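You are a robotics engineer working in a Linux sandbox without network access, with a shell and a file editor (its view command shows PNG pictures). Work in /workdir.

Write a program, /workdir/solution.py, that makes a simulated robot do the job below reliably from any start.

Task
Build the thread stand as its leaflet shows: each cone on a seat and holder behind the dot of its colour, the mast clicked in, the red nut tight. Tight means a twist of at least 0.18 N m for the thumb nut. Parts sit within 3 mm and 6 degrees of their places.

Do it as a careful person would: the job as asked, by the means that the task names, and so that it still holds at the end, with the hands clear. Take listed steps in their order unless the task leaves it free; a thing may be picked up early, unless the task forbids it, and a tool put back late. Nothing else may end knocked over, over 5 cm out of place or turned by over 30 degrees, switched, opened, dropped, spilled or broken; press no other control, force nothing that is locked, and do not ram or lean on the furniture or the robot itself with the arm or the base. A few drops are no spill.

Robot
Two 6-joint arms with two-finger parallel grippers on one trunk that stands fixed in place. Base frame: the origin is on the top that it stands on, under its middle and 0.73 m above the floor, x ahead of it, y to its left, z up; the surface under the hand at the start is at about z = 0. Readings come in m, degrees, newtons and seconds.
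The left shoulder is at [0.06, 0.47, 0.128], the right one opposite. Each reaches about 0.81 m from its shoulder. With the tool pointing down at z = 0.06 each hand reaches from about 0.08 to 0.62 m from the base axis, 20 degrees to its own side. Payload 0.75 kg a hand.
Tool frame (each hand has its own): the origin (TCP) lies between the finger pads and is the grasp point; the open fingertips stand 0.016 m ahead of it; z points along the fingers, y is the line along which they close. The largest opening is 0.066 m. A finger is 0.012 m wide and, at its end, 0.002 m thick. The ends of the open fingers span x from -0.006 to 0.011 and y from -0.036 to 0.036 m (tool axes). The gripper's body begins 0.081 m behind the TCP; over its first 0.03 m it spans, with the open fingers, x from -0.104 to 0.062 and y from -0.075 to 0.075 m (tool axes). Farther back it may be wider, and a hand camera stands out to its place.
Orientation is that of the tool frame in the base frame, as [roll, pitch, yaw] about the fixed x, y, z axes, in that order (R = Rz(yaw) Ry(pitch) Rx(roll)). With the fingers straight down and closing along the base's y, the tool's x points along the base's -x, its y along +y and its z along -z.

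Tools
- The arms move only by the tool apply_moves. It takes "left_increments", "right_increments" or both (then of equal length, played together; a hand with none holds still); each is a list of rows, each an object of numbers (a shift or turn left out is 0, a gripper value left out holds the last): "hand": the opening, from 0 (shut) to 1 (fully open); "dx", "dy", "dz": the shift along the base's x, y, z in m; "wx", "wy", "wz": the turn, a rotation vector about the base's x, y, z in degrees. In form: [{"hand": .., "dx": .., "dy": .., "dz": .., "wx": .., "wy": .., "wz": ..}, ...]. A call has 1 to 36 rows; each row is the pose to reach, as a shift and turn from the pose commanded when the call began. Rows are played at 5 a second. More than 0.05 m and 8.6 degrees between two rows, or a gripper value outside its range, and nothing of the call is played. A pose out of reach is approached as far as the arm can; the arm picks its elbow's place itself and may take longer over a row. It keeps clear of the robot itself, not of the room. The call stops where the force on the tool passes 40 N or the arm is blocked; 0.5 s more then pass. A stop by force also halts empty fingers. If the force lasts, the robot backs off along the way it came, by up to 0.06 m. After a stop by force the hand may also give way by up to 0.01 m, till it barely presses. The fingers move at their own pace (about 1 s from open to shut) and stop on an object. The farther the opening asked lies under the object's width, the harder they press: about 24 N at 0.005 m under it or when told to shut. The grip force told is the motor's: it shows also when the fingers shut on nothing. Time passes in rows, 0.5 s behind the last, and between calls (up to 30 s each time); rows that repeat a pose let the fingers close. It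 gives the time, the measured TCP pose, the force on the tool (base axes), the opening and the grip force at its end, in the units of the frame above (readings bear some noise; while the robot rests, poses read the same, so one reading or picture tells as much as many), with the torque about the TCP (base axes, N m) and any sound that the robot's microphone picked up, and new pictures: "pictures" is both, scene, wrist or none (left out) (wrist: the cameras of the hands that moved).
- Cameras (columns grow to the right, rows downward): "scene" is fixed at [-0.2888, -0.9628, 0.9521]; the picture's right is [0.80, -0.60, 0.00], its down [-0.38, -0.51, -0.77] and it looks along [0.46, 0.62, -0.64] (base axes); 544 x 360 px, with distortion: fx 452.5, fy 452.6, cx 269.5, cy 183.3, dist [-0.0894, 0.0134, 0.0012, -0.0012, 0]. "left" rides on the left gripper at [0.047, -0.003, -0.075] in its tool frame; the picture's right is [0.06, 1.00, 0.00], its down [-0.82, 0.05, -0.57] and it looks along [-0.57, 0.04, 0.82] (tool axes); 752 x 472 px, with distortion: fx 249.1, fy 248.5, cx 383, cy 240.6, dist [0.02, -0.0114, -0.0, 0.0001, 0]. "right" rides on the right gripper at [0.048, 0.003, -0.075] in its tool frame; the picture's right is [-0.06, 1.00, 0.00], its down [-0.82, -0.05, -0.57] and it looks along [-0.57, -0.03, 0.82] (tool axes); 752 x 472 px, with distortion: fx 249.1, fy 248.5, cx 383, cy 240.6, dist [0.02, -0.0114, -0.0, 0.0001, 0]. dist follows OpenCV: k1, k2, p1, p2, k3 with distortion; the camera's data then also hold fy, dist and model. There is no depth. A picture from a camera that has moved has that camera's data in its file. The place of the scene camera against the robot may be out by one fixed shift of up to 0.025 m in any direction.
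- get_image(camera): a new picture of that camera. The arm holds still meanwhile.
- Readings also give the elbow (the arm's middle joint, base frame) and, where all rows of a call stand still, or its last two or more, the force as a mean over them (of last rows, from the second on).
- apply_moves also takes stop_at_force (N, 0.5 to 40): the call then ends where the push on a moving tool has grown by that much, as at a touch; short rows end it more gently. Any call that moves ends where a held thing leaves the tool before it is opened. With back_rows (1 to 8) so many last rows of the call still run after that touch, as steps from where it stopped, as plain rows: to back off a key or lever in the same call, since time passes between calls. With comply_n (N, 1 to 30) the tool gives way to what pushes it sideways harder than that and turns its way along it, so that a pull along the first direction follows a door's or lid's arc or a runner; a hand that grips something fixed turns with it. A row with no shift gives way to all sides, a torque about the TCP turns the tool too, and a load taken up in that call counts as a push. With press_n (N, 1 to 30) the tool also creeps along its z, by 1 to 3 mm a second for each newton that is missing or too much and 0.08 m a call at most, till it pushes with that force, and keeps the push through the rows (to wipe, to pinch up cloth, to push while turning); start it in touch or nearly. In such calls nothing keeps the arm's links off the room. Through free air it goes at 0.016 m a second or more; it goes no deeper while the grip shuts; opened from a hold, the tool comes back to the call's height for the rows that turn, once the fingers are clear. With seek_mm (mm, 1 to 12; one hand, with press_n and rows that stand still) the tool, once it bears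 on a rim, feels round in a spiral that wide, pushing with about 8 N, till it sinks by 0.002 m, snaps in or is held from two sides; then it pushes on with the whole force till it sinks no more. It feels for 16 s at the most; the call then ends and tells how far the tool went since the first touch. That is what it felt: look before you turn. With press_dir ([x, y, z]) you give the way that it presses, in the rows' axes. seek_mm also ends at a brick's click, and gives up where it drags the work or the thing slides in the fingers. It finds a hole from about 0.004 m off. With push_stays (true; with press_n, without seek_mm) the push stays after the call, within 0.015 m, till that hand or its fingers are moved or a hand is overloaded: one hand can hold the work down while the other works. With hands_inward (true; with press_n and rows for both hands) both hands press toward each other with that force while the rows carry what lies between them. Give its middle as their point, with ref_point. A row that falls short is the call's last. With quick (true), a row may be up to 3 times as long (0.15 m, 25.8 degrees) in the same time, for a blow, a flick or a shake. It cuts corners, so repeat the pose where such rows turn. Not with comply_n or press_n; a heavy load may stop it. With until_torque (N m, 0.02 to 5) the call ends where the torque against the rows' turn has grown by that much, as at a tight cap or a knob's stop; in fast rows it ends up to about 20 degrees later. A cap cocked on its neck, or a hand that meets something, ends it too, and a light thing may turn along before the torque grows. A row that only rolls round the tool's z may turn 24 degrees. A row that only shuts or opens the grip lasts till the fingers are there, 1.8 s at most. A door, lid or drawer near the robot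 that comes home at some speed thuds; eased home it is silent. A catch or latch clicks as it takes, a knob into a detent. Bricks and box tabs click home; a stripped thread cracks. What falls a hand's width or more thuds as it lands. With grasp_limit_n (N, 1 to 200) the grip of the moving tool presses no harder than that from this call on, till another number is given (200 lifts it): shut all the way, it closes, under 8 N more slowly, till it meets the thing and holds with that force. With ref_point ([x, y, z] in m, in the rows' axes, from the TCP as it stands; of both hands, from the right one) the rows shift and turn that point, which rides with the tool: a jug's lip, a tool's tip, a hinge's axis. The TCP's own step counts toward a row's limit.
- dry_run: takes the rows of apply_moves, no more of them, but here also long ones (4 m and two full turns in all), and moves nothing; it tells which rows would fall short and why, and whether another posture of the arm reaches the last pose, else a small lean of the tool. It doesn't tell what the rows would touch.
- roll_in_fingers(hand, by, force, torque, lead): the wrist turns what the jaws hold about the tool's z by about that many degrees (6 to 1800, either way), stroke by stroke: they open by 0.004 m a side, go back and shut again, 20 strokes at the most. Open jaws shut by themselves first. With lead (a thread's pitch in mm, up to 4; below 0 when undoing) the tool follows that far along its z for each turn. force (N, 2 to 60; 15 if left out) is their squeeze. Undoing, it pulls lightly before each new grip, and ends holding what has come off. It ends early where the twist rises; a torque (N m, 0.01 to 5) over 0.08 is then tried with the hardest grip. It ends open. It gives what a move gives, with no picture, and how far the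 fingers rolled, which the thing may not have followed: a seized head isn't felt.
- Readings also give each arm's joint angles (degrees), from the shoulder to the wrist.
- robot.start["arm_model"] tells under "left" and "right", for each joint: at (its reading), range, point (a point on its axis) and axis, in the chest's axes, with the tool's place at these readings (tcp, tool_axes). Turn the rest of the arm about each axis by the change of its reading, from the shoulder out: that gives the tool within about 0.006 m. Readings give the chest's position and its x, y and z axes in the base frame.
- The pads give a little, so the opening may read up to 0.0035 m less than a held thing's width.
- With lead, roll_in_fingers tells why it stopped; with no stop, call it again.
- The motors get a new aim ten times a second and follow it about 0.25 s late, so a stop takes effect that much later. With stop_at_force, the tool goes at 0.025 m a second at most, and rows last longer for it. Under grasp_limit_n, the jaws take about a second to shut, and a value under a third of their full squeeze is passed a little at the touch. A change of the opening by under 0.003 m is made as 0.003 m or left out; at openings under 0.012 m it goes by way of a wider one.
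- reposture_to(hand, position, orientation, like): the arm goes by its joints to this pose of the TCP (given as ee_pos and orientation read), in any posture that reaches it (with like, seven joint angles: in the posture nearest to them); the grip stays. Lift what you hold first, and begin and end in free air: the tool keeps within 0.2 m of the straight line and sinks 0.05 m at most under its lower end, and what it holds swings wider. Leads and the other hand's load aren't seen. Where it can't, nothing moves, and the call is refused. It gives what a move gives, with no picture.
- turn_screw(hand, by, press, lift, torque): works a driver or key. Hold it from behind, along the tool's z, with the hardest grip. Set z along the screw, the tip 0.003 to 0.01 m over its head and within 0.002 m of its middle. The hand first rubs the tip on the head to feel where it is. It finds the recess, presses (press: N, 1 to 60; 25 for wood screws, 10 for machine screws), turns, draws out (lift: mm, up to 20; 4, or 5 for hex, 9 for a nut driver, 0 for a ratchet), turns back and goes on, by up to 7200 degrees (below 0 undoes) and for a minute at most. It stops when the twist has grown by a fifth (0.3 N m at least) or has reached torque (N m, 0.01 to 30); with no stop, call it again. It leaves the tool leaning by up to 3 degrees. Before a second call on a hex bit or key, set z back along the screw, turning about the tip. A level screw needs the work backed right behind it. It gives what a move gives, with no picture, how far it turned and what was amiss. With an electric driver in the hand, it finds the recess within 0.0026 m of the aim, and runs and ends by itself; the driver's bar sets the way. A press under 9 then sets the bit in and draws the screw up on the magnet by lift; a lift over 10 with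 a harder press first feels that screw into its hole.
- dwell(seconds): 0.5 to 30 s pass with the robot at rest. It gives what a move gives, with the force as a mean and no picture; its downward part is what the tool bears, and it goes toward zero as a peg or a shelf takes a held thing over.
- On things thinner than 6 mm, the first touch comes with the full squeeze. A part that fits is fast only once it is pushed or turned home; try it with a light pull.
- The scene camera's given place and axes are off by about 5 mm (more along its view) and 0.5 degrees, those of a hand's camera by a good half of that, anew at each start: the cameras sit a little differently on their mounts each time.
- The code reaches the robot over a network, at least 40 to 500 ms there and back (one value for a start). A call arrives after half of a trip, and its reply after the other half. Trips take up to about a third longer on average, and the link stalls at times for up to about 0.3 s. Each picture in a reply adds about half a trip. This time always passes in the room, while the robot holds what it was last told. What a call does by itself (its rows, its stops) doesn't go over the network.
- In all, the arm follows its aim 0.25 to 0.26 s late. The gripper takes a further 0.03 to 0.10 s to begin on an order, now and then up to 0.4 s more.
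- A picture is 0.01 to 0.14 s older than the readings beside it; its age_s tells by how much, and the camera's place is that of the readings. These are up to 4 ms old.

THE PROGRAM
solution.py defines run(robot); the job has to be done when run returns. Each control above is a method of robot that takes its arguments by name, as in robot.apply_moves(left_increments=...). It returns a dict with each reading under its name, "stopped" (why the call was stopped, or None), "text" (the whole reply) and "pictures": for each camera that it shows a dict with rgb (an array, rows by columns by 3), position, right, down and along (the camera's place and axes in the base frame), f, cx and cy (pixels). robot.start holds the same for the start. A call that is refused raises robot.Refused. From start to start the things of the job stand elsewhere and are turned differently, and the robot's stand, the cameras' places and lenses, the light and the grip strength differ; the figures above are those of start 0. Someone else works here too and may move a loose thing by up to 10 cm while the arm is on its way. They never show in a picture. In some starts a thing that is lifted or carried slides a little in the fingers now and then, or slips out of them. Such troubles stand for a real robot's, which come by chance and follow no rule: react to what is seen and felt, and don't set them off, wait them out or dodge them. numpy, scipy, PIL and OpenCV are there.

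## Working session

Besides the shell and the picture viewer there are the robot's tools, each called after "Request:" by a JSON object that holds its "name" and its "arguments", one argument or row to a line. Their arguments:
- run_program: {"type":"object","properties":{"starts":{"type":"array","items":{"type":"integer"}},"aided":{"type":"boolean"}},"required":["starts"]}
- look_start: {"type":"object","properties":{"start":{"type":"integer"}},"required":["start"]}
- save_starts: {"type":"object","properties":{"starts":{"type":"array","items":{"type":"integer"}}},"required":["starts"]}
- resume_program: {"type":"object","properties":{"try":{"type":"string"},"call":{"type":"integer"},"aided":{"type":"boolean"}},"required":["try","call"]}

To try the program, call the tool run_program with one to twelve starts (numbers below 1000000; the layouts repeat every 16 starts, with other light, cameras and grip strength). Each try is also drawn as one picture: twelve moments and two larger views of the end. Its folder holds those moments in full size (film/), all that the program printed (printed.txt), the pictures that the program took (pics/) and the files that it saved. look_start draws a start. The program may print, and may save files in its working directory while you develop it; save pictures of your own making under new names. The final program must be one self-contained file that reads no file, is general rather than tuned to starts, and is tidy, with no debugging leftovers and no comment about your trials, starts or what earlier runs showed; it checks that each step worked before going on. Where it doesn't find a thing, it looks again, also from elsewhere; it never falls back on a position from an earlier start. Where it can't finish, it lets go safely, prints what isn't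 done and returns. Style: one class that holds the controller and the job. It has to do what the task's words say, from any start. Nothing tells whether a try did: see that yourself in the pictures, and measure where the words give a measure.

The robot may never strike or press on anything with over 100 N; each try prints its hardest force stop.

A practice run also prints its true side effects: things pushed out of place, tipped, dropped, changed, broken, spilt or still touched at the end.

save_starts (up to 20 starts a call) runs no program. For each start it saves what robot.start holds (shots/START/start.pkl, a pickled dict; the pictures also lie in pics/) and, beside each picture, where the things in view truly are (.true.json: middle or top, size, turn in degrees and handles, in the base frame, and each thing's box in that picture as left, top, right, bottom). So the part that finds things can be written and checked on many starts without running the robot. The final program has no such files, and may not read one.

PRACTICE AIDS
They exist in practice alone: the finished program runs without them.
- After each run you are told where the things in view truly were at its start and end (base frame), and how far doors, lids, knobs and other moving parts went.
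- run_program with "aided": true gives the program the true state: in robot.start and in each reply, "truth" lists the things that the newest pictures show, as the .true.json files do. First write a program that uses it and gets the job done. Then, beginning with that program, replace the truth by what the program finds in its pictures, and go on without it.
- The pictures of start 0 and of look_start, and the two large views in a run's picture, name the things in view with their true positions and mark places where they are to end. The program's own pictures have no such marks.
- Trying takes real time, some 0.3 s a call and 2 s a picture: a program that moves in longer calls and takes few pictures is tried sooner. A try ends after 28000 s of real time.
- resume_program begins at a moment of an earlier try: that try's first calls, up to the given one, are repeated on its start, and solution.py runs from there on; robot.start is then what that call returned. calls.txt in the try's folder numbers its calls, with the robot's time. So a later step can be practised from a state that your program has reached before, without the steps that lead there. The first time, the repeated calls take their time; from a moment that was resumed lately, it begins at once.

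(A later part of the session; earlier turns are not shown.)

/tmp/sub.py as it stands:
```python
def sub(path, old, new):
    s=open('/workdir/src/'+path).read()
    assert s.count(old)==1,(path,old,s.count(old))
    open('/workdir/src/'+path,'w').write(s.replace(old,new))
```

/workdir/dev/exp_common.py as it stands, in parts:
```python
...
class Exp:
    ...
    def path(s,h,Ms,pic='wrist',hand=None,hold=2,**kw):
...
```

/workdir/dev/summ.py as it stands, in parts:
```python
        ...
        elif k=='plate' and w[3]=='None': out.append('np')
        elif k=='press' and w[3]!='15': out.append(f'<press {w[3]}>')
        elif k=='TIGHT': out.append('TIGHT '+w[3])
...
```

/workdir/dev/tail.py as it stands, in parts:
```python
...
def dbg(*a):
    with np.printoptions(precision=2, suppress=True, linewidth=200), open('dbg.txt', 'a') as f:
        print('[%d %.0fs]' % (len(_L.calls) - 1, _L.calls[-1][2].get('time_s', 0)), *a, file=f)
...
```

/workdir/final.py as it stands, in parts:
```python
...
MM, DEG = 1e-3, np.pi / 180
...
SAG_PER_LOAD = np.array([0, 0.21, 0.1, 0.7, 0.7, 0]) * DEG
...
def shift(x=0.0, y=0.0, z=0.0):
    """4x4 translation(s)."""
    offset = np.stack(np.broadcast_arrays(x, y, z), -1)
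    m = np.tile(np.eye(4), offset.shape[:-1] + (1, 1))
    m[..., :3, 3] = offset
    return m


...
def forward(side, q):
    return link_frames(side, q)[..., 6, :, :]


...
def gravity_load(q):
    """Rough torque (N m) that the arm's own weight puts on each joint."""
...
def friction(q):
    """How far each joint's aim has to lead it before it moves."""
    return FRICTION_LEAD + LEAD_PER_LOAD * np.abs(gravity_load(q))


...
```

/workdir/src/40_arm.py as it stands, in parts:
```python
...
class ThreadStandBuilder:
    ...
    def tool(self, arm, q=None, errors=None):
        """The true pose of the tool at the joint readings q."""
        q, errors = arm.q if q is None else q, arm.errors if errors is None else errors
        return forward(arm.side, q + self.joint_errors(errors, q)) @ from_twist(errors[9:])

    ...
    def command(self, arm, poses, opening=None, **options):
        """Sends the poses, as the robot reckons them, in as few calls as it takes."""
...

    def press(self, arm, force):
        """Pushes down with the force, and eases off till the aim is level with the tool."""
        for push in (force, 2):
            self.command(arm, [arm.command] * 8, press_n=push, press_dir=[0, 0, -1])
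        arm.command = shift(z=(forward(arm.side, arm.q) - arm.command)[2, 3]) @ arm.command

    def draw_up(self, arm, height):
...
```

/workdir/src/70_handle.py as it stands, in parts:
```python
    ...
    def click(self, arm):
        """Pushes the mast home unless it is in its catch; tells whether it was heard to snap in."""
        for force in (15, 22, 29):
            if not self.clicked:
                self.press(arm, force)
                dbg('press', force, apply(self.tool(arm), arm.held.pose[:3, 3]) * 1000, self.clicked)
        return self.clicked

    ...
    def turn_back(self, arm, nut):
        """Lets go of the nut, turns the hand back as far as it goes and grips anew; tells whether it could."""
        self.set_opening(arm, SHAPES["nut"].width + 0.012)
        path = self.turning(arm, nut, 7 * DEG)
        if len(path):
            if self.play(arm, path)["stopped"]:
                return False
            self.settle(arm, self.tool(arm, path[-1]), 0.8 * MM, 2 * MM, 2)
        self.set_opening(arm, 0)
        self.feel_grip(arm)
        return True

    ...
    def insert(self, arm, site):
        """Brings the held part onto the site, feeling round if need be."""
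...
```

```bash
cd /workdir; head -30 runs/048_start220/printed.txt
```

```text
start 824.9 [0.4099, -0.1291, 0.2235] [179.4, -0.9, 83.1] [17.5, 17.4, 11.6] None 
rock 3.0 1.0 831.1 [0.4118, -0.1278, 0.2222] [179.3, -1.2, 82.5] [13.0, 13.2, 3.6] None 
rock 4.5 1.0 837.3 [0.4096, -0.1281, 0.2195] [179.9, -0.6, 82.4] [10.2, 10.0, 0.0] snap 
pull 1.5 839.1 [0.4095, -0.1283, 0.2195] [179.8, -0.7, 82.5] [7.6, 8.6, -3.9] None 
pull 2.0 840.9 [0.4094, -0.1283, 0.2196] [179.8, -0.8, 82.5] [-1.0, 1.0, -12.0] None 
pull 2.5 842.3 [0.4095, -0.1282, 0.2195] [179.7, -0.8, 82.4] [5.8, 4.9, 4.0] None stopped in row 4 (right hand): the force on the to
pull 3.0 844.0 [0.4095, -0.1283, 0.2195] [179.7, -0.8, 82.4] [-0.7, -0.8, -0.8] None 
pull 3.5 845.9 [0.4095, -0.1282, 0.2195] [179.7, -0.9, 82.5] [9.7, 8.0, 7.8] None 
pull 4.0 847.2 [0.4094, -0.1283, 0.2195] [179.6, -1.0, 82.4] [4.0, 2.5, 1.6] None stopped in row 4 (right hand): the force on the to
pull 5.0 848.6 [0.4094, -0.1282, 0.2195] [179.6, -1.0, 82.4] [5.4, 4.5, 4.0] None stopped in row 4 (right hand): the force on the to
rock 3.0 0.5 854.8 [0.4099, -0.1279, 0.2193] [179.8, -0.7, 82.5] [0.1, -0.7, 0.6] None 
rock 4.5 0.5 861.0 [0.4096, -0.128, 0.2191] [179.8, -0.8, 82.5] [8.9, 9.3, 6.7] None 
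rock 6.0 0.5 865.4 [0.4102, -0.1261, 0.2119] [-179.3, 0.3, 82.4] [9.7, 9.6, 8.7] None stopped in row 20 (right hand): the force on the t
rock 3.0 1.5 871.6 [0.4102, -0.1259, 0.2114] [-178.9, 0.4, 82.4] [13.8, 13.4, 14.5] None 
rock 4.5 1.5 874.0 [0.4101, -0.126, 0.211] [-178.6, 0.7, 82.4] [10.1, 9.5, 9.0] None stopped in row 9 (right hand): the force on the to
rock 6.0 1.5 876.1 [0.4103, -0.1259, 0.2104] [-177.5, 1.4, 82.4] [10.6, 8.1, 8.9] None stopped in row 8 (right hand): the force on the to
rock 3.0 1.0 882.3 [0.4101, -0.1258, 0.2101] [-177.2, 1.6, 82.3] [14.0, 12.0, 13.8] None 
rock 4.5 1.0 888.5 [0.41, -0.1255, 0.2096] [-176.9, 1.8, 82.3] [15.4, 15.1, 15.2] None 
rock 6.0 1.0 889.8 [0.4101, -0.1254, 0.2093] [-176.8, 2.2, 82.4] [15.6, 15.5, 16.0] None stopped in row 4 (right hand): the force on the to
rock 3.0 0.5 896.0 [0.4098, -0.1255, 0.2092] [-176.8, 2.1, 82.3] [17.3, 15.5, 16.9] None 
rock 4.5 0.5 898.6 [0.4101, -0.1253, 0.209] [-176.4, 2.8, 82.3] [13.3, 11.8, 10.7] None stopped in row 10 (right hand): the force on the t
rock 6.0 0.5 900.7 [0.4099, -0.1252, 0.2086] [-175.8, 3.5, 82.4] [10.9, 10.9, 10.7] None stopped in row 7 (right hand): the force on the to
rock 3.0 1.5 903.1 [0.4102, -0.1252, 0.2084] [-175.1, 4.5, 82.4] [9.2, 8.3, 8.1] None stopped in row 9 (right hand): the force on the to
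rock 4.5 1.5 905.5 [0.4102, -0.1251, 0.208] [-174.5, 5.0, 82.3] [15.3, 14.3, 13.4] None stopped in row 10 (right hand): the force on the t
rock 6.0 1.5 907.5 [0.4099, -0.1247, 0.2036] [-173.5, 6.4, 82.4] [13.3, 12.1, 12.7] None stopped in row 8 (right hand): the force on the to
```

```bash
cd /workdir; cat > /tmp/e.py <<'E'
import sys; sys.path.insert(0,'/tmp')
from sub import sub
sub('40_arm.py','''    def press(self, arm, force):
        """Pushes down with the force, and eases off till the aim is level with the tool."""
        for push in (force, 2):
            self.command(arm, [arm.command] * 8, press_n=push, press_dir=[0, 0, -1])
        arm.command = shift(z=(forward(arm.side, arm.q) - arm.command)[2, 3]) @ arm.command
''','''    def press(self, arm, lead):
        """Pushes down by a lead of the shoulder alone, which leaves the hand upright, and rocks against a jam."""
        leads, phases = np.zeros((24, 6)), np.arange(16) * np.pi / 4
        leads[:, 1] = np.interp(np.arange(24), (0, 2, 19, 22), (DEG, lead, lead, DEG))
        leads[3:19, 0], leads[3:19, 4] = 0.4 * DEG * np.cos(phases), DEG * np.sin(phases)
        arm.lead = friction(arm.q) * [0, 1, 0, 0, 0, 0]
        self.command(arm, forward(arm.side, arm.q - SAG_PER_LOAD * gravity_load(arm.q) + leads))
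''')
sub('70_handle.py','''        for force in (15, 22, 29):
            if not self.clicked:
                self.press(arm, force)
                dbg('press', force,''','''        for lead in (3.3, 4.3, 5.3, 6.3):
            if not self.clicked:
                self.press(arm, lead * DEG)
                dbg('press', lead,''')
sub('70_handle.py','''path[-1]), 0.8 * MM, 2 * MM, 2)''','''path[-1]), 1.5 * MM, 3 * MM, 2)''')
E
python3 /tmp/e.py; sed -i "s/w\[3\]!='15'/w[3]!='3.3'/" dev/summ.py; MISS=pop=3 ./mk.sh; awk 'length>120' final.py
```

```text
(no output)
```

Request:
{"name": "run_program", "arguments": {
  "starts": [223,224,225,226,227,228,229,230]
}}

```text
start 223: the program ran to its end; ended at 1107 s after 531 calls; force stops 1, the hardest at 40 N; side effects: none; picture: runs/049_start223/film.png
truly, at the start (base frame, m): cone seat middle [0.328, 0.052, 0.006], turned -95.0 degrees; cone holder middle [0.172, 0.09, 0.021], turned -59.0 degrees; overlock thread cone middle [0.351, -0.541, 0.054], turned -105.0 degrees; cone seat middle [0.34, 0.135, 0.006], turned -87.0 degrees; cone holder middle [0.312, -0.108, 0.021], turned -104.0 degrees; overlock thread cone middle [0.582, -0.504, 0.054], turned -80.0 degrees; cone seat middle [0.497, 0.052, 0.006], turned -73.0 degrees; cone holder middle [0.22, -0.02, 0.021], turned -87.0 degrees; overlock thread cone middle [0.329, -0.429, 0.054], turned -100.0 degrees; cone seat middle [0.472, 0.132, 0.006], turned -89.0 degrees; cone holder middle [0.214, -0.106, 0.021], turned -89.0 degrees; overlock thread cone middle [0.436, -0.448, 0.054], turned -73.0 degrees; thread guide bar middle [0.125, -0.131, 0.006], turned 100.0 degrees; brass collar middle [0.209, -0.439, 0.005], turned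 -26.0 degrees; square mast middle [0.237, -0.34, 0.111], turned -112.0 degrees; thumb nut middle [0.295, -0.212, 0.008], turned -95.0 degrees
truly, at the end (base frame, m): cone seat middle [0.41, -0.314, 0.018], turned -123.0 degrees; cone holder middle [0.409, -0.046, 0.044], turned -104.0 degrees; overlock thread cone middle [0.408, -0.045, 0.077], turned -43.0 degrees; cone seat middle [0.41, -0.046, 0.018], turned -71.0 degrees; cone holder middle [0.41, -0.314, 0.044], turned -103.0 degrees; overlock thread cone middle [0.41, -0.128, 0.077], turned 92.0 degrees; cone seat middle [0.41, -0.232, 0.018], turned 3.0 degrees; cone holder middle [0.41, -0.128, 0.044], turned -113.0 degrees; overlock thread cone middle [0.41, -0.234, 0.077], turned -86.0 degrees; cone seat middle [0.411, -0.128, 0.018], turned -44.0 degrees; overlock thread cone middle [0.41, -0.314, 0.077], turned -58.0 degrees; thread guide bar middle [0.451, -0.085, 0.05], turned -170.0 degrees; square mast middle [0.459, -0.156, 0.033], turned -129.0 degrees; thumb nut middle [0.448, -0.06, 0.056], turned -50.0 degrees; press ram middle [0.405, 0.349, 0.054], turned -90.0 degrees; mast block middle [0.237, -0.34, 0.02], turned -112.0 degrees
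Starting the step anew: the nut does not sit in its place.
Starting the step anew: the nut does not go in.
Not finished: there is no room to put the nut down. Not in place: nut.
While clearing the right hand: there is no room to put the nut down.
real 788 cpu 50

start 224: the program ran to its end; ended at 934 s after 401 calls; force stops 0; side effects: none; picture: runs/049_start224/film.png
truly, at the start (base frame, m): cone seat middle [0.259, 0.037, 0.006], turned -109.0 degrees; cone holder middle [0.243, 0.148, 0.021], turned -91.0 degrees; overlock thread cone middle [0.319, -0.448, 0.054], turned -89.0 degrees; cone seat middle [0.32, 0.205, 0.006], turned -65.0 degrees; cone holder middle [0.091, 0.028, 0.021], turned -121.0 degrees; overlock thread cone middle [0.446, -0.495, 0.054], turned 131.0 degrees; cone seat middle [0.321, 0.12, 0.006], turned -88.0 degrees; cone holder middle [0.234, -0.127, 0.021], turned -77.0 degrees; overlock thread cone middle [0.298, -0.365, 0.054], turned -76.0 degrees; cone seat middle [0.451, 0.229, 0.006], turned -130.0 degrees; cone holder middle [0.166, -0.04, 0.021], turned -100.0 degrees; overlock thread cone middle [0.414, -0.407, 0.054], turned -101.0 degrees; thread guide bar middle [0.428, -0.148, 0.006], turned 84.0 degrees; brass collar middle [0.151, -0.152, 0.005], turned 99.0 degrees; square mast middle [0.113, -0.301, 0.111], turned -122.0 degrees; thumb nut middle [0.255, -0.219, 0.008], turned -46.0 degrees
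truly, at the end (base frame, m): cone seat middle [0.361, -0.264, 0.018], turned 170.0 degrees; cone holder middle [0.36, 0.005, 0.044], turned -91.0 degrees; overlock thread cone middle [0.36, 0.006, 0.077], turned -58.0 degrees; cone seat middle [0.36, -0.078, 0.018], turned -30.0 degrees; overlock thread cone middle [0.36, -0.077, 0.077], turned -168.0 degrees; cone seat middle [0.36, -0.181, 0.018], turned -28.0 degrees; cone holder middle [0.36, -0.263, 0.044], turned -106.0 degrees; overlock thread cone middle [0.359, -0.182, 0.077], turned -46.0 degrees; cone seat middle [0.36, 0.004, 0.018], turned -145.0 degrees; cone holder middle [0.36, -0.182, 0.044], turned -115.0 degrees; overlock thread cone middle [0.361, -0.263, 0.077], turned -84.0 degrees; thread guide bar middle [0.36, -0.13, 0.183], turned -91.0 degrees; brass collar middle [0.36, -0.13, 0.194], turned 129.0 degrees; square mast middle [0.36, -0.13, 0.113], turned -91.0 degrees; thumb nut middle [0.36, -0.13, 0.207], turned -84.0 degrees; press ram middle [0.355, 0.399, 0.054], turned -90.0 degrees
Starting the step anew: the seat is not where it was.
The thread stand is built.
real 607 cpu 41

start 225: the program ran to its end; ended at 859 s after 449 calls; force stops 1, the hardest at 40 N; side effects: none; picture: runs/049_start225/film.png
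truly, at the start (base frame, m): cone seat middle [0.295, 0.189, 0.006], turned -89.0 degrees; cone holder middle [0.144, 0.136, 0.021], turned -90.0 degrees; overlock thread cone middle [0.271, -0.42, 0.054], turned -107.0 degrees; cone seat middle [0.346, 0.277, 0.006], turned -93.0 degrees; cone holder middle [0.145, 0.071, 0.021], turned -90.0 degrees; overlock thread cone middle [0.399, -0.398, 0.054], turned -89.0 degrees; cone seat middle [0.426, 0.155, 0.006], turned -90.0 degrees; cone holder middle [0.254, 0.064, 0.021], turned -87.0 degrees; overlock thread cone middle [0.262, -0.284, 0.054], turned -76.0 degrees; cone seat middle [0.563, 0.199, 0.006], turned -127.0 degrees; cone holder middle [0.226, -0.052, 0.021], turned -102.0 degrees; overlock thread cone middle [0.344, -0.311, 0.054], turned -100.0 degrees; thread guide bar middle [0.322, -0.06, 0.006], turned -90.0 degrees; brass collar middle [0.116, -0.019, 0.005], turned -26.0 degrees; square mast middle [0.135, -0.192, 0.111], turned -109.0 degrees; thumb nut middle [0.258, -0.208, 0.008], turned -50.0 degrees
truly, at the end (base frame, m): cone seat middle [0.41, -0.132, 0.018], turned -89.0 degrees; cone holder middle [0.41, 0.054, 0.044], turned -75.0 degrees; overlock thread cone middle [0.409, 0.055, 0.077], turned -107.0 degrees; cone seat middle [0.41, 0.054, 0.018], turned -95.0 degrees; overlock thread cone middle [0.409, -0.029, 0.077], turned -58.0 degrees; cone seat middle [0.41, -0.214, 0.018], turned -135.0 degrees; overlock thread cone middle [0.409, -0.132, 0.077], turned -75.0 degrees; cone seat middle [0.411, -0.028, 0.018], turned -157.0 degrees; cone holder middle [0.41, -0.214, 0.044], turned -132.0 degrees; overlock thread cone middle [0.409, -0.214, 0.077], turned -85.0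 degrees; thread guide bar middle [0.41, -0.08, 0.183], turned -90.0 degrees; square mast middle [0.41, -0.08, 0.113], turned -90.0 degrees; thumb nut middle [0.41, -0.08, 0.207], turned -101.0 degrees; press ram middle [0.405, 0.449, 0.054], turned -90.0 degrees; pivot pin middle [0.405, 0.399, 0.03], turned -90.0 degrees; palm knob middle [0.26, 0.505, 0.013], turned -90.0 degrees
The thread stand is built.
real 592 cpu 43

start 226: the program ran to its end; ended at 894 s after 429 calls; force stops 1, the hardest at 40 N; side effects: none; picture: runs/049_start226/film.png
truly, at the start (base frame, m): cone seat middle [0.337, 0.098, 0.006], turned -85.0 degrees; cone holder middle [0.289, 0.21, 0.021], turned 75.0 degrees; overlock thread cone middle [0.316, -0.489, 0.054], turned -67.0 degrees; cone seat middle [0.361, 0.208, 0.006], turned -108.0 degrees; cone holder middle [0.14, 0.007, 0.021], turned -59.0 degrees; overlock thread cone middle [0.402, -0.483, 0.054], turned -88.0 degrees; cone seat middle [0.425, 0.092, 0.006], turned -95.0 degrees; cone holder middle [0.201, 0.024, 0.021], turned -94.0 degrees; overlock thread cone middle [0.306, -0.371, 0.054], turned -112.0 degrees; cone seat middle [0.578, 0.19, 0.006], turned -110.0 degrees; cone holder middle [0.217, -0.065, 0.021], turned -121.0 degrees; overlock thread cone middle [0.438, -0.394, 0.054], turned -100.0 degrees; thread guide bar middle [0.306, -0.103, 0.006], turned -90.0 degrees; brass collar middle [0.481, -0.069, 0.005], turned -151.0 degrees; square mast middle [0.149, -0.215, 0.111], turned -101.0 degrees; thumb nut middle [0.252, -0.149, 0.008], turned -84.0 degrees
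truly, at the end (base frame, m): cone seat middle [0.41, -0.182, 0.018], turned -99.0 degrees; cone holder middle [0.41, 0.004, 0.044], turned 76.0 degrees; overlock thread cone middle [0.411, 0.003, 0.077], turned -22.0 degrees; cone seat middle [0.41, 0.004, 0.018], turned -136.0 degrees; overlock thread cone middle [0.411, -0.077, 0.077], turned -43.0 degrees; cone seat middle [0.41, -0.264, 0.018], turned -171.0 degrees; overlock thread cone middle [0.41, -0.181, 0.077], turned -99.0 degrees; cone seat middle [0.41, -0.078, 0.018], turned -155.0 degrees; cone holder middle [0.411, -0.264, 0.044], turned -151.0 degrees; overlock thread cone middle [0.41, -0.263, 0.077], turned -84.0 degrees; thread guide bar middle [0.41, -0.13, 0.183], turned -90.0 degrees; brass collar middle [0.41, -0.129, 0.194], turned 134.0 degrees; square mast middle [0.41, -0.13, 0.113], turned -180.0 degrees; thumb nut middle [0.41, -0.13, 0.207], turned -135.0 degrees; palm knob middle [0.26, 0.455, 0.013], turned -90.0 degrees; press lever middle [0.325, 0.41, 0.015], turned -90.0 degrees
Starting the step anew: the nut slipped out of the fingers.
The thread stand is built.
real 591 cpu 43

start 227: the program ran to its end; ended at 966 s after 384 calls; force stops 0; side effects: none; picture: runs/049_start227/film.png
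truly, at the start (base frame, m): cone seat middle [0.329, -0.142, 0.006], turned -97.0 degrees; cone holder middle [0.265, -0.068, 0.021], turned -107.0 degrees; overlock thread cone middle [0.276, -0.716, 0.054], turned -92.0 degrees; cone seat middle [0.345, -0.026, 0.006], turned -80.0 degrees; cone holder middle [0.202, -0.179, 0.021], turned -84.0 degrees; overlock thread cone middle [0.546, -0.609, 0.054], turned -123.0 degrees; cone seat middle [0.425, -0.146, 0.006], turned -117.0 degrees; cone holder middle [0.292, -0.359, 0.021], turned -92.0 degrees; overlock thread cone middle [0.282, -0.576, 0.054], turned -88.0 degrees; cone seat middle [0.442, -0.058, 0.006], turned -92.0 degrees; cone holder middle [0.232, -0.25, 0.021], turned -179.0 degrees; overlock thread cone middle [0.416, -0.666, 0.054], turned -119.0 degrees; thread guide bar middle [0.104, -0.218, 0.006], turned -72.0 degrees; brass collar middle [0.287, -0.46, 0.005], turned -136.0 degrees; square mast middle [0.188, -0.591, 0.111], turned -69.0 degrees; thumb nut middle [0.238, -0.409, 0.008], turned -87.0 degrees
truly, at the end (base frame, m): cone seat middle [0.41, -0.432, 0.018], turned -66.0 degrees; cone holder middle [0.411, -0.246, 0.044], turned -139.0 degrees; overlock thread cone middle [0.411, -0.246, 0.077], turned 0.0 degrees; cone seat middle [0.41, -0.245, 0.018], turned -66.0 degrees; overlock thread cone middle [0.409, -0.328, 0.077], turned -80.0 degrees; cone seat middle [0.411, -0.514, 0.018], turned 145.0 degrees; overlock thread cone middle [0.41, -0.431, 0.077], turned -44.0 degrees; cone seat middle [0.41, -0.328, 0.018], turned -63.0 degrees; overlock thread cone middle [0.41, -0.513, 0.077], turned -74.0 degrees; thread guide bar middle [0.41, -0.38, 0.183], turned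 -91.0 degrees; brass collar middle [0.41, -0.38, 0.194], turned -30.0 degrees; square mast middle [0.41, -0.38, 0.113], turned 0.0 degrees; thumb nut middle [0.41, -0.38, 0.207], turned -113.0 degrees; return spring middle [0.26, 0.275, 0.013], turned -90.0 degrees; palm knob middle [0.26, 0.205, 0.013], turned -90.0 degrees; mast block middle [0.187, -0.59, 0.02], turned -68.0 degrees
Starting the step anew: the cone slipped out of the fingers.
The thread stand is built.
real 606 cpu 30

start 228: the program ran to its end; ended at 834 s after 436 calls; force stops 1, the hardest at 40 N; side effects: none; picture: runs/049_start228/film.png
truly, at the start (base frame, m): cone seat middle [0.322, 0.152, 0.006], turned -74.0 degrees; cone holder middle [0.105, 0.052, 0.021], turned -62.0 degrees; overlock thread cone middle [0.353, -0.45, 0.054], turned -61.0 degrees; cone seat middle [0.33, 0.25, 0.006], turned -71.0 degrees; cone holder middle [0.165, 0.107, 0.021], turned -101.0 degrees; overlock thread cone middle [0.466, -0.463, 0.054], turned -66.0 degrees; cone seat middle [0.412, 0.155, 0.006], turned -89.0 degrees; cone holder middle [0.189, 0.048, 0.021], turned -99.0 degrees; overlock thread cone middle [0.25, -0.338, 0.054], turned -56.0 degrees; cone seat middle [0.58, 0.214, 0.006], turned -116.0 degrees; cone holder middle [0.287, -0.039, 0.021], turned -121.0 degrees; overlock thread cone middle [0.42, -0.351, 0.054], turned -109.0 degrees; thread guide bar middle [0.164, -0.103, 0.006], turned -3.0 degrees; brass collar middle [0.161, -0.034, 0.005], turned -34.0 degrees; square mast middle [0.16, -0.218, 0.111], turned -96.0 degrees; thumb nut middle [0.296, -0.22, 0.008], turned -96.0 degrees
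truly, at the end (base frame, m): cone seat middle [0.411, -0.214, 0.018], turned -149.0 degrees; cone holder middle [0.41, -0.028, 0.044], turned -17.0 degrees; overlock thread cone middle [0.409, 0.054, 0.077], turned -30.0 degrees; cone seat middle [0.41, 0.055, 0.018], turned -85.0 degrees; cone holder middle [0.41, 0.054, 0.044], turned -87.0 degrees; overlock thread cone middle [0.41, -0.029, 0.077], turned 7.0 degrees; cone seat middle [0.41, -0.132, 0.018], turned -121.0 degrees; overlock thread cone middle [0.411, -0.132, 0.077], turned -60.0 degrees; cone seat middle [0.41, -0.028, 0.018], turned -161.0 degrees; overlock thread cone middle [0.409, -0.214, 0.077], turned -95.0 degrees; thread guide bar middle [0.41, -0.08, 0.183], turned 90.0 degrees; brass collar middle [0.41, -0.08, 0.194], turned -22.0 degrees; square mast middle [0.41, -0.08, 0.113], turned -91.0 degrees; thumb nut middle [0.41, -0.08, 0.207], turned -122.0 degrees; press ram middle [0.405, 0.449, 0.054], turned -90.0 degrees; pivot pin middle [0.405, 0.399, 0.03], turned -90.0 degrees
Starting the step anew: the cone slipped out of the fingers.
Starting the step anew: the collar is not where it was.
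The thread stand is built.
real 566 cpu 42

start 229: the program ran to its end; ended at 913 s after 454 calls; force stops 0; side effects: none; picture: runs/049_start229/film.png
truly, at the start (base frame, m): cone seat middle [0.306, 0.051, 0.006], turned -105.0 degrees; cone holder middle [0.116, 0.01, 0.021], turned -76.0 degrees; overlock thread cone middle [0.292, -0.531, 0.054], turned -95.0 degrees; cone seat middle [0.386, 0.162, 0.006], turned -109.0 degrees; cone holder middle [0.219, 0.037, 0.021], turned -120.0 degrees; overlock thread cone middle [0.525, -0.508, 0.054], turned 167.0 degrees; cone seat middle [0.387, 0.063, 0.006], turned -96.0 degrees; cone holder middle [0.192, -0.055, 0.021], turned -116.0 degrees; overlock thread cone middle [0.295, -0.383, 0.054], turned -113.0 degrees; cone seat middle [0.49, 0.121, 0.006], turned -116.0 degrees; cone holder middle [0.23, -0.126, 0.021], turned -75.0 degrees; overlock thread cone middle [0.38, -0.457, 0.054], turned -88.0 degrees; thread guide bar middle [0.306, -0.149, 0.006], turned -92.0 degrees; brass collar middle [0.068, -0.109, 0.005], turned -135.0 degrees; thumb nut middle [0.193, -0.254, 0.008], turned -77.0 degrees; mast block middle [0.154, -0.343, 0.02], turned -109.0 degrees
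truly, at the end (base frame, m): cone seat middle [0.41, -0.314, 0.018], turned -105.0 degrees; cone holder middle [0.41, -0.127, 0.044], turned -50.0 degrees; overlock thread cone middle [0.409, -0.047, 0.077], turned -25.0 degrees; cone seat middle [0.41, -0.046, 0.018], turned -136.0 degrees; cone holder middle [0.41, -0.046, 0.044], turned -147.0 degrees; overlock thread cone middle [0.41, -0.126, 0.077], turned -129.0 degrees; cone seat middle [0.41, -0.232, 0.018], turned -21.0 degrees; cone holder middle [0.411, -0.231, 0.044], turned -132.0 degrees; overlock thread cone middle [0.41, -0.232, 0.077], turned -98.0 degrees; cone seat middle [0.41, -0.128, 0.018], turned -128.0 degrees; cone holder middle [0.41, -0.314, 0.044], turned -120.0 degrees; overlock thread cone middle [0.41, -0.314, 0.077], turned -80.0 degrees; thread guide bar middle [0.41, -0.18, 0.183], turned -91.0 degrees; brass collar middle [0.411, -0.18, 0.194], turned -123.0 degrees; square mast middle [0.41, -0.18, 0.113], turned 180.0 degrees; thumb nut middle [0.41, -0.18, 0.207], turned -141.0 degrees
Starting the step anew: the cone slipped out of the fingers.
Starting the step anew: the bar slipped out of the fingers.
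Starting the step anew: the nut slipped out of the fingers.
The thread stand is built.
real 628 cpu 46

start 230: the program ran to its end; ended at 678 s after 366 calls; force stops 0; side effects: ts nut is still touched; picture: runs/049_start230/film.png
truly, at the start (base frame, m): cone seat middle [0.31, 0.196, 0.006], turned -86.0 degrees; cone holder middle [0.182, 0.211, 0.021], turned -57.0 degrees; overlock thread cone middle [0.354, -0.448, 0.054], turned -112.0 degrees; cone seat middle [0.365, 0.281, 0.006], turned -107.0 degrees; cone holder middle [0.155, 0.085, 0.021], turned -64.0 degrees; overlock thread cone middle [0.493, -0.457, 0.054], turned -59.0 degrees; cone seat middle [0.387, 0.152, 0.006], turned -84.0 degrees; cone holder middle [0.238, 0.062, 0.021], turned -96.0 degrees; overlock thread cone middle [0.299, -0.355, 0.054], turned -104.0 degrees; cone seat middle [0.584, 0.235, 0.006], turned -103.0 degrees; cone holder middle [0.185, -0.036, 0.021], turned -101.0 degrees; overlock thread cone middle [0.422, -0.336, 0.054], turned -123.0 degrees; thread guide bar middle [0.298, -0.041, 0.006], turned -87.0 degrees; brass collar middle [0.109, -0.069, 0.005], turned -43.0 degrees; square mast middle [0.158, -0.256, 0.111], turned -72.0 degrees; thumb nut middle [0.264, -0.265, 0.008], turned -92.0 degrees
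truly, at the end (base frame, m): cone seat middle [0.411, -0.131, 0.018], turned -118.0 degrees; cone holder middle [0.41, 0.054, 0.044], turned -41.0 degrees; overlock thread cone middle [0.412, 0.054, 0.077], turned -82.0 degrees; cone seat middle [0.41, 0.054, 0.018], turned -122.0 degrees; overlock thread cone middle [0.41, -0.028, 0.077], turned -15.0 degrees; cone seat middle [0.41, -0.214, 0.018], turned -174.0 degrees; cone holder middle [0.41, -0.131, 0.044], turned -97.0 degrees; overlock thread cone middle [0.411, -0.13, 0.077], turned -88.0 degrees; cone seat middle [0.41, -0.028, 0.018], turned -132.0 degrees; cone holder middle [0.41, -0.214, 0.044], turned -146.0 degrees; overlock thread cone middle [0.41, -0.214, 0.077], turned -107.0 degrees; thread guide bar middle [0.41, -0.079, 0.183], turned -90.0 degrees; brass collar middle [0.411, -0.079, 0.194], turned -43.0 degrees; square mast middle [0.41, -0.08, 0.113], turned -90.0 degrees; thumb nut middle [0.41, -0.08, 0.214], turned 55.0 degrees; thread stand leaflet middle [0.61, -0.104, 0.133], turned -86.0 degrees
  r = _umath_linalg.det(a, signature=signature)
EXC
real 454 cpu 37
```

```bash
cd /workdir && python3 dev/summ.py 049 && ls runs | tail -20 && wc -l src/*.py && tail -60 runs/049_start230/dbg.txt
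```

```text
049_start223 seL20 seL>t se10 se30 nr nr nr nr se10 ho10 <133 placed 0.7 [0 0 3 0 0 0]> ho ho ho co10 co-12 co co ma <274 placed 0.78 [0 0 3 0 0 0]> ba co nu <343 HEARD pop> <press 4.3> <press 5.3> <press 6.3> TIGHT False <352 placed 0.86 [0 0 7 0 0 0]> <354 placed 0.87 [0 0 7 0 0 0]> <356 placed 0.37 [ 0  0 -4  0  0  0]> <356 SB the nut does not sit in its place> <360 again 0.22 [ -89.9 -155.53 -198.19]> <360 F 0.28 [ 415 -178  215    0]> nr <362 F 0.79 [ 416 -178  216    0]> nu <378 hand 0.84 [ 1  0 -6  0 -2  0]> <380 hand 0.85 [ 0  0 -6  0 -2  0]> <383 the force on the tool passed its limit at > <383 blocked 18> <398 blocked 18> <413 blocked 14> <430 blocked 13> <446 blocked 13> <461 blocked 13> <478 blocked 13> <493 blocked 13> <510 blocked 13> <526 blocked 12> <527 SB the nut does not go in> UNFINISHED there is no room to put the nut down 

049_start224 seL10 seL20 se30 se10 <88 again 0.93 [38.85 69.99 -2.56]> <88 SB the seat is not where it was> se30 <96 hand 0.89 [-3  0  1  0  0  0]> hoL10 ho-12 ho ho ba>t co10 co co co ma ba co10 nu <358 HEARD pop> <390 the torque grew by the amount asked; the c> TIGHT True 

049_start225 seL seL20 seL10>t se seL10>t <113 grasp [0 0 3]> se hoL10 ho10 ho10 ho ba-12>t co30 np np co20 co co ma10 <press 4.3> ba20 co20 nu20 <385 the force on the tool passed its limit at > <439 the torque grew by the amount asked; the c> TIGHT True 

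049_start226 seL10 seL30 se30 <79 hand 0.86 [ 0 -4  0  0  0  0]> seL10>t se hoL10 ho <163 placed 0.84 [0 0 3 0 0 0]> ho ho co-12>t nr nr <208 hand 0.74 [-1 -1  3  0  0  0]> nr nr co20 co10 co co ma ba10 co10 nu <376 the force on the tool passed its limit at > <376 SB the nut slipped out of the fingers> <380 F 0.89 [ 417 -121  215    0]> nu10 <420 the torque grew by the amount asked; the c> TIGHT True 

049_start227 se se10 se se ho ho ho ho <161 placed 0.81 [0 0 3 0 0 0]> co <170 the held thing left the tool; the commande> <170 SB the cone slipped out of the fingers> <172 again 0.86 [-33.03 -42.11 -63.3 ]> co10 co co-12 co ma ba <281 blocked 10> co10 nu-12 <342 HEARD pop> <374 the torque grew by the amount asked; the c> TIGHT True 

049_start228 seL seL20 seL>t se se30 nr nr nr nr hoL10 hoL20 ho ho co30 np np np co10 <222 the held thing left the tool; the commande> <222 SB the cone slipped out of the fingers> <224 again 0.91 [-15.66 -53.69 -55.1 ]> co20 co co ma10 ba10 co10 <319 SB the collar is not where it was> <323 again 0.85 [-16.62 -94.61 -0.59]> co10 nu10 <372 the force on the tool passed its limit at > <429 the torque grew by the amount asked; the c> TIGHT True 

049_start229 seL20 seL10>t se10 se30 se20 ho10 <142 placed 0.76 [0 0 3 0 0 0]> ho ho ho co10 <205 the held thing left the tool; the commande> <205 SB the cone slipped out of the fingers> <207 again 0.76 [-30.81 -10.69 -98.72]> co20 nr co co co <271 hand 0.89 [ 1  0 19  1  0  0]> ma <281 again 0.48 [ 0.33 0.88 -10.07]> <297 placed 0.73 [0 0 4 0 0 0]> ba10 <307 the held thing left the tool; the commande> <307 SB the bar slipped out of the fingers> <309 again 0.99 [ 3.2 -3.99 -66.36]> ba20 co10 <352 placed 0.63 [0 0 3 0 0 0]> nu <381 the held thing left the tool; the commande> <381 SB the nut slipped out of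 the fingers> <385 F 0.79 [ 413 -176  215    0]> nu10 <429 the torque grew by the amount asked; the c> <442 the torque grew by the amount asked; the c> TIGHT True 

049_start230 seL seL20 seL10>t se nr nr seL10>t se nr nr hoL ho10 ho10 <191 placed 0.74 [0 0 3 0 0 0]> ho co30 np np co10 co co ma10 <press 4.3> ba10 co10 nu10 

037_start212
038_start212
039_start220
040_start220
041_start212
042_start220
043_start220
044_start220
045_start220
046_start220
047_start220
048_start220
049_start223
049_start224
049_start225
049_start226
049_start227
049_start228
049_start229
049_start230
   72 src/00_head.py
  103 src/10_geo.py
  202 src/20_shapes.py
  221 src/30_vision.py
  284 src/40_arm.py
  147 src/50_see.py
  176 src/55_find.py
  134 src/60_plan.py
  399 src/70_handle.py
 1738 total
[293 536s] lowered [-0.24 -0.09 -1.08 -0.14  0.07  0.12] 16
[294 538s] lowered [-0.34 -0.48  2.4   0.05 -0.13  0.2 ] 0
[295 543s] press 3.3 [402.82 -81.33  11.9 ] False
[296 549s] HEARD snap
[296 549s] press 4.3 [401.94 -83.1    9.31] True
[299 553s] plate [ 0.49 -0.43  0.64]
[299 553s] placed 0.57 [ 0.08  0.18 -0.21  0.11  0.31 -1.21]
[299 553s] PLAN bar [290.95 -42.72] right 10 3.67 bar
[301 559s] locate bar 0.94 [-0.96  0.07  0.2   0.26 -0.    0.15]
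[303 562s] locate bar 0.94 [-0.15 -0.37 -0.02  0.14 -0.03 -0.09]
[305 564s] at grasp [-1.08 -0.05 -0.65 -0.32 -0.11 -0.19]
[306 565s] width 21.5
[308 568s] in hand 0.91 100 [-0.77  1.04  0.14  0.01  0.02  0.14]
[310 572s] mast 0.83 76 [ 0.49 -0.6   0.01  0.02 -0.03  0.34]
[312 575s] in hand 0.93 101 [-0.17 -0.02  0.29 -0.02 -0.08 -0.05]
[312 575s] align [-0.13 -0.18 -0.83 -0.54  0.03 -0.21]
[313 576s] mouth [-0.56 -0.08  1.88 -0.16 -0.26 -0.17]
[314 578s] lowered [ 0.12  1.19 -0.97 -0.09 -0.2   0.05] 26
[315 581s] lowered [-0.37  0.25  3.49  0.08 -0.33  0.23] 0
[316 583s] lowered [-0.18  0.15  4.93  0.66 -0.35  0.35] -5
[319 586s] placed 0.92 [-0.24  0.19  0.72  0.13 -0.    0.24]
[319 586s] PLAN collar [100.14 -71.88] right 10 4.27 collar
[321 592s] locate collar 1.0 [ 0.96 -0.51  0.53  0.25 -0.02 -0.  ]
[323 595s] locate collar 0.82 [-0.28  0.3  -0.14  0.13  0.01  0.02]
[324 596s] at grasp [ 0.79 -1.07  1.48 -0.55  0.   -0.18]
[325 597s] width 21.0
[327 600s] in hand 0.85 26 [-0.05 -1.13  0.01  0.04 -0.08 -0.02]
[329 605s] mast 0.84 138 [0.06 0.34 0.33 0.17 0.1  0.37]
[331 608s] in hand 0.77 26 [ 0.03  0.01 -0.25  0.    0.07 -0.  ]
[331 608s] align [ 0.04  1.08 -0.61 -0.1  -0.19  0.03]
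[333 610s] mouth [ 0.01  0.42 -0.21 -0.23  0.11  0.16]
[334 612s] lowered [-0.24 -0.12  1.91  0.12 -0.09  0.13] 14
[335 614s] lowered [-0.06  0.19  1.29  0.12 -0.03  0.1 ] 0
[336 615s] in hand 0.86 21 [ 0.13 -0.04 -0.24  0.01  0.08 -0.  ]
[339 619s] placed 0.68 [-0.27  0.19 -0.91 -0.    0.01  0.01]
[339 619s] PLAN nut [ 256.98 -268.33] right 10 4.99 nut
[341 624s] locate nut 0.96 [ 0.86  0.57 -0.33  0.13  0.03 -0.  ]
[343 627s] locate nut 0.84 [-0.2   0.01 -0.27  0.01  0.   -0.  ]
[345 629s] at grasp [-0.62 -0.01  0.4   0.12 -0.01  0.09]
[346 631s] width 30.099999999999998
[348 633s] in hand 0.94 33 [-0.2   0.24  0.35 -0.02 -0.22 -0.  ]
[350 640s] mast 0.84 135 [ 0.66  0.45 -0.01 -0.06  0.21  0.46]
[352 643s] in hand 0.88 33 [-0.1  -0.03  0.16 -0.    0.1   0.  ]
[352 643s] align [-0.34  1.32 -0.9  -0.03 -0.18 -0.03]
[353 644s] mouth [-0.4   0.32  0.2   0.1   0.08  0.08]
[354 646s] lowered [-0.3   0.01  3.39  0.11 -0.48 -0.33] 0
[355 647s] lowered [-1.01 -0.61  4.93  0.4  -0.59 -0.29] -5
[356 652s] turn 11 [403.47 -82.28 206.  ] 73 [-9.9, -13.5, -2.7] 0.07 0.0301
[360 667s] turn 22 [403.   -82.22 203.  ] 73 [-17.1, -22.8, -5.7] 0.05 0.0301
[364 676s] PULL 0.025 True
[365 677s] PULL 0.035 True
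[366 678s] PULL 0.045 True
[366 678s] rm/_rotation.pyx", line 1159, in scipy.spatial.transform._rotation.Rotation.from_matrix
    u, s, vh = gufunc(a, signature=signature)
               ~~~~~~^^^^^^^^^^^^^^^^^^^^^^^^
    raise LinAlgError("SVD did not converge")
numpy.linalg.LinAlgError: SVD did not converge
```

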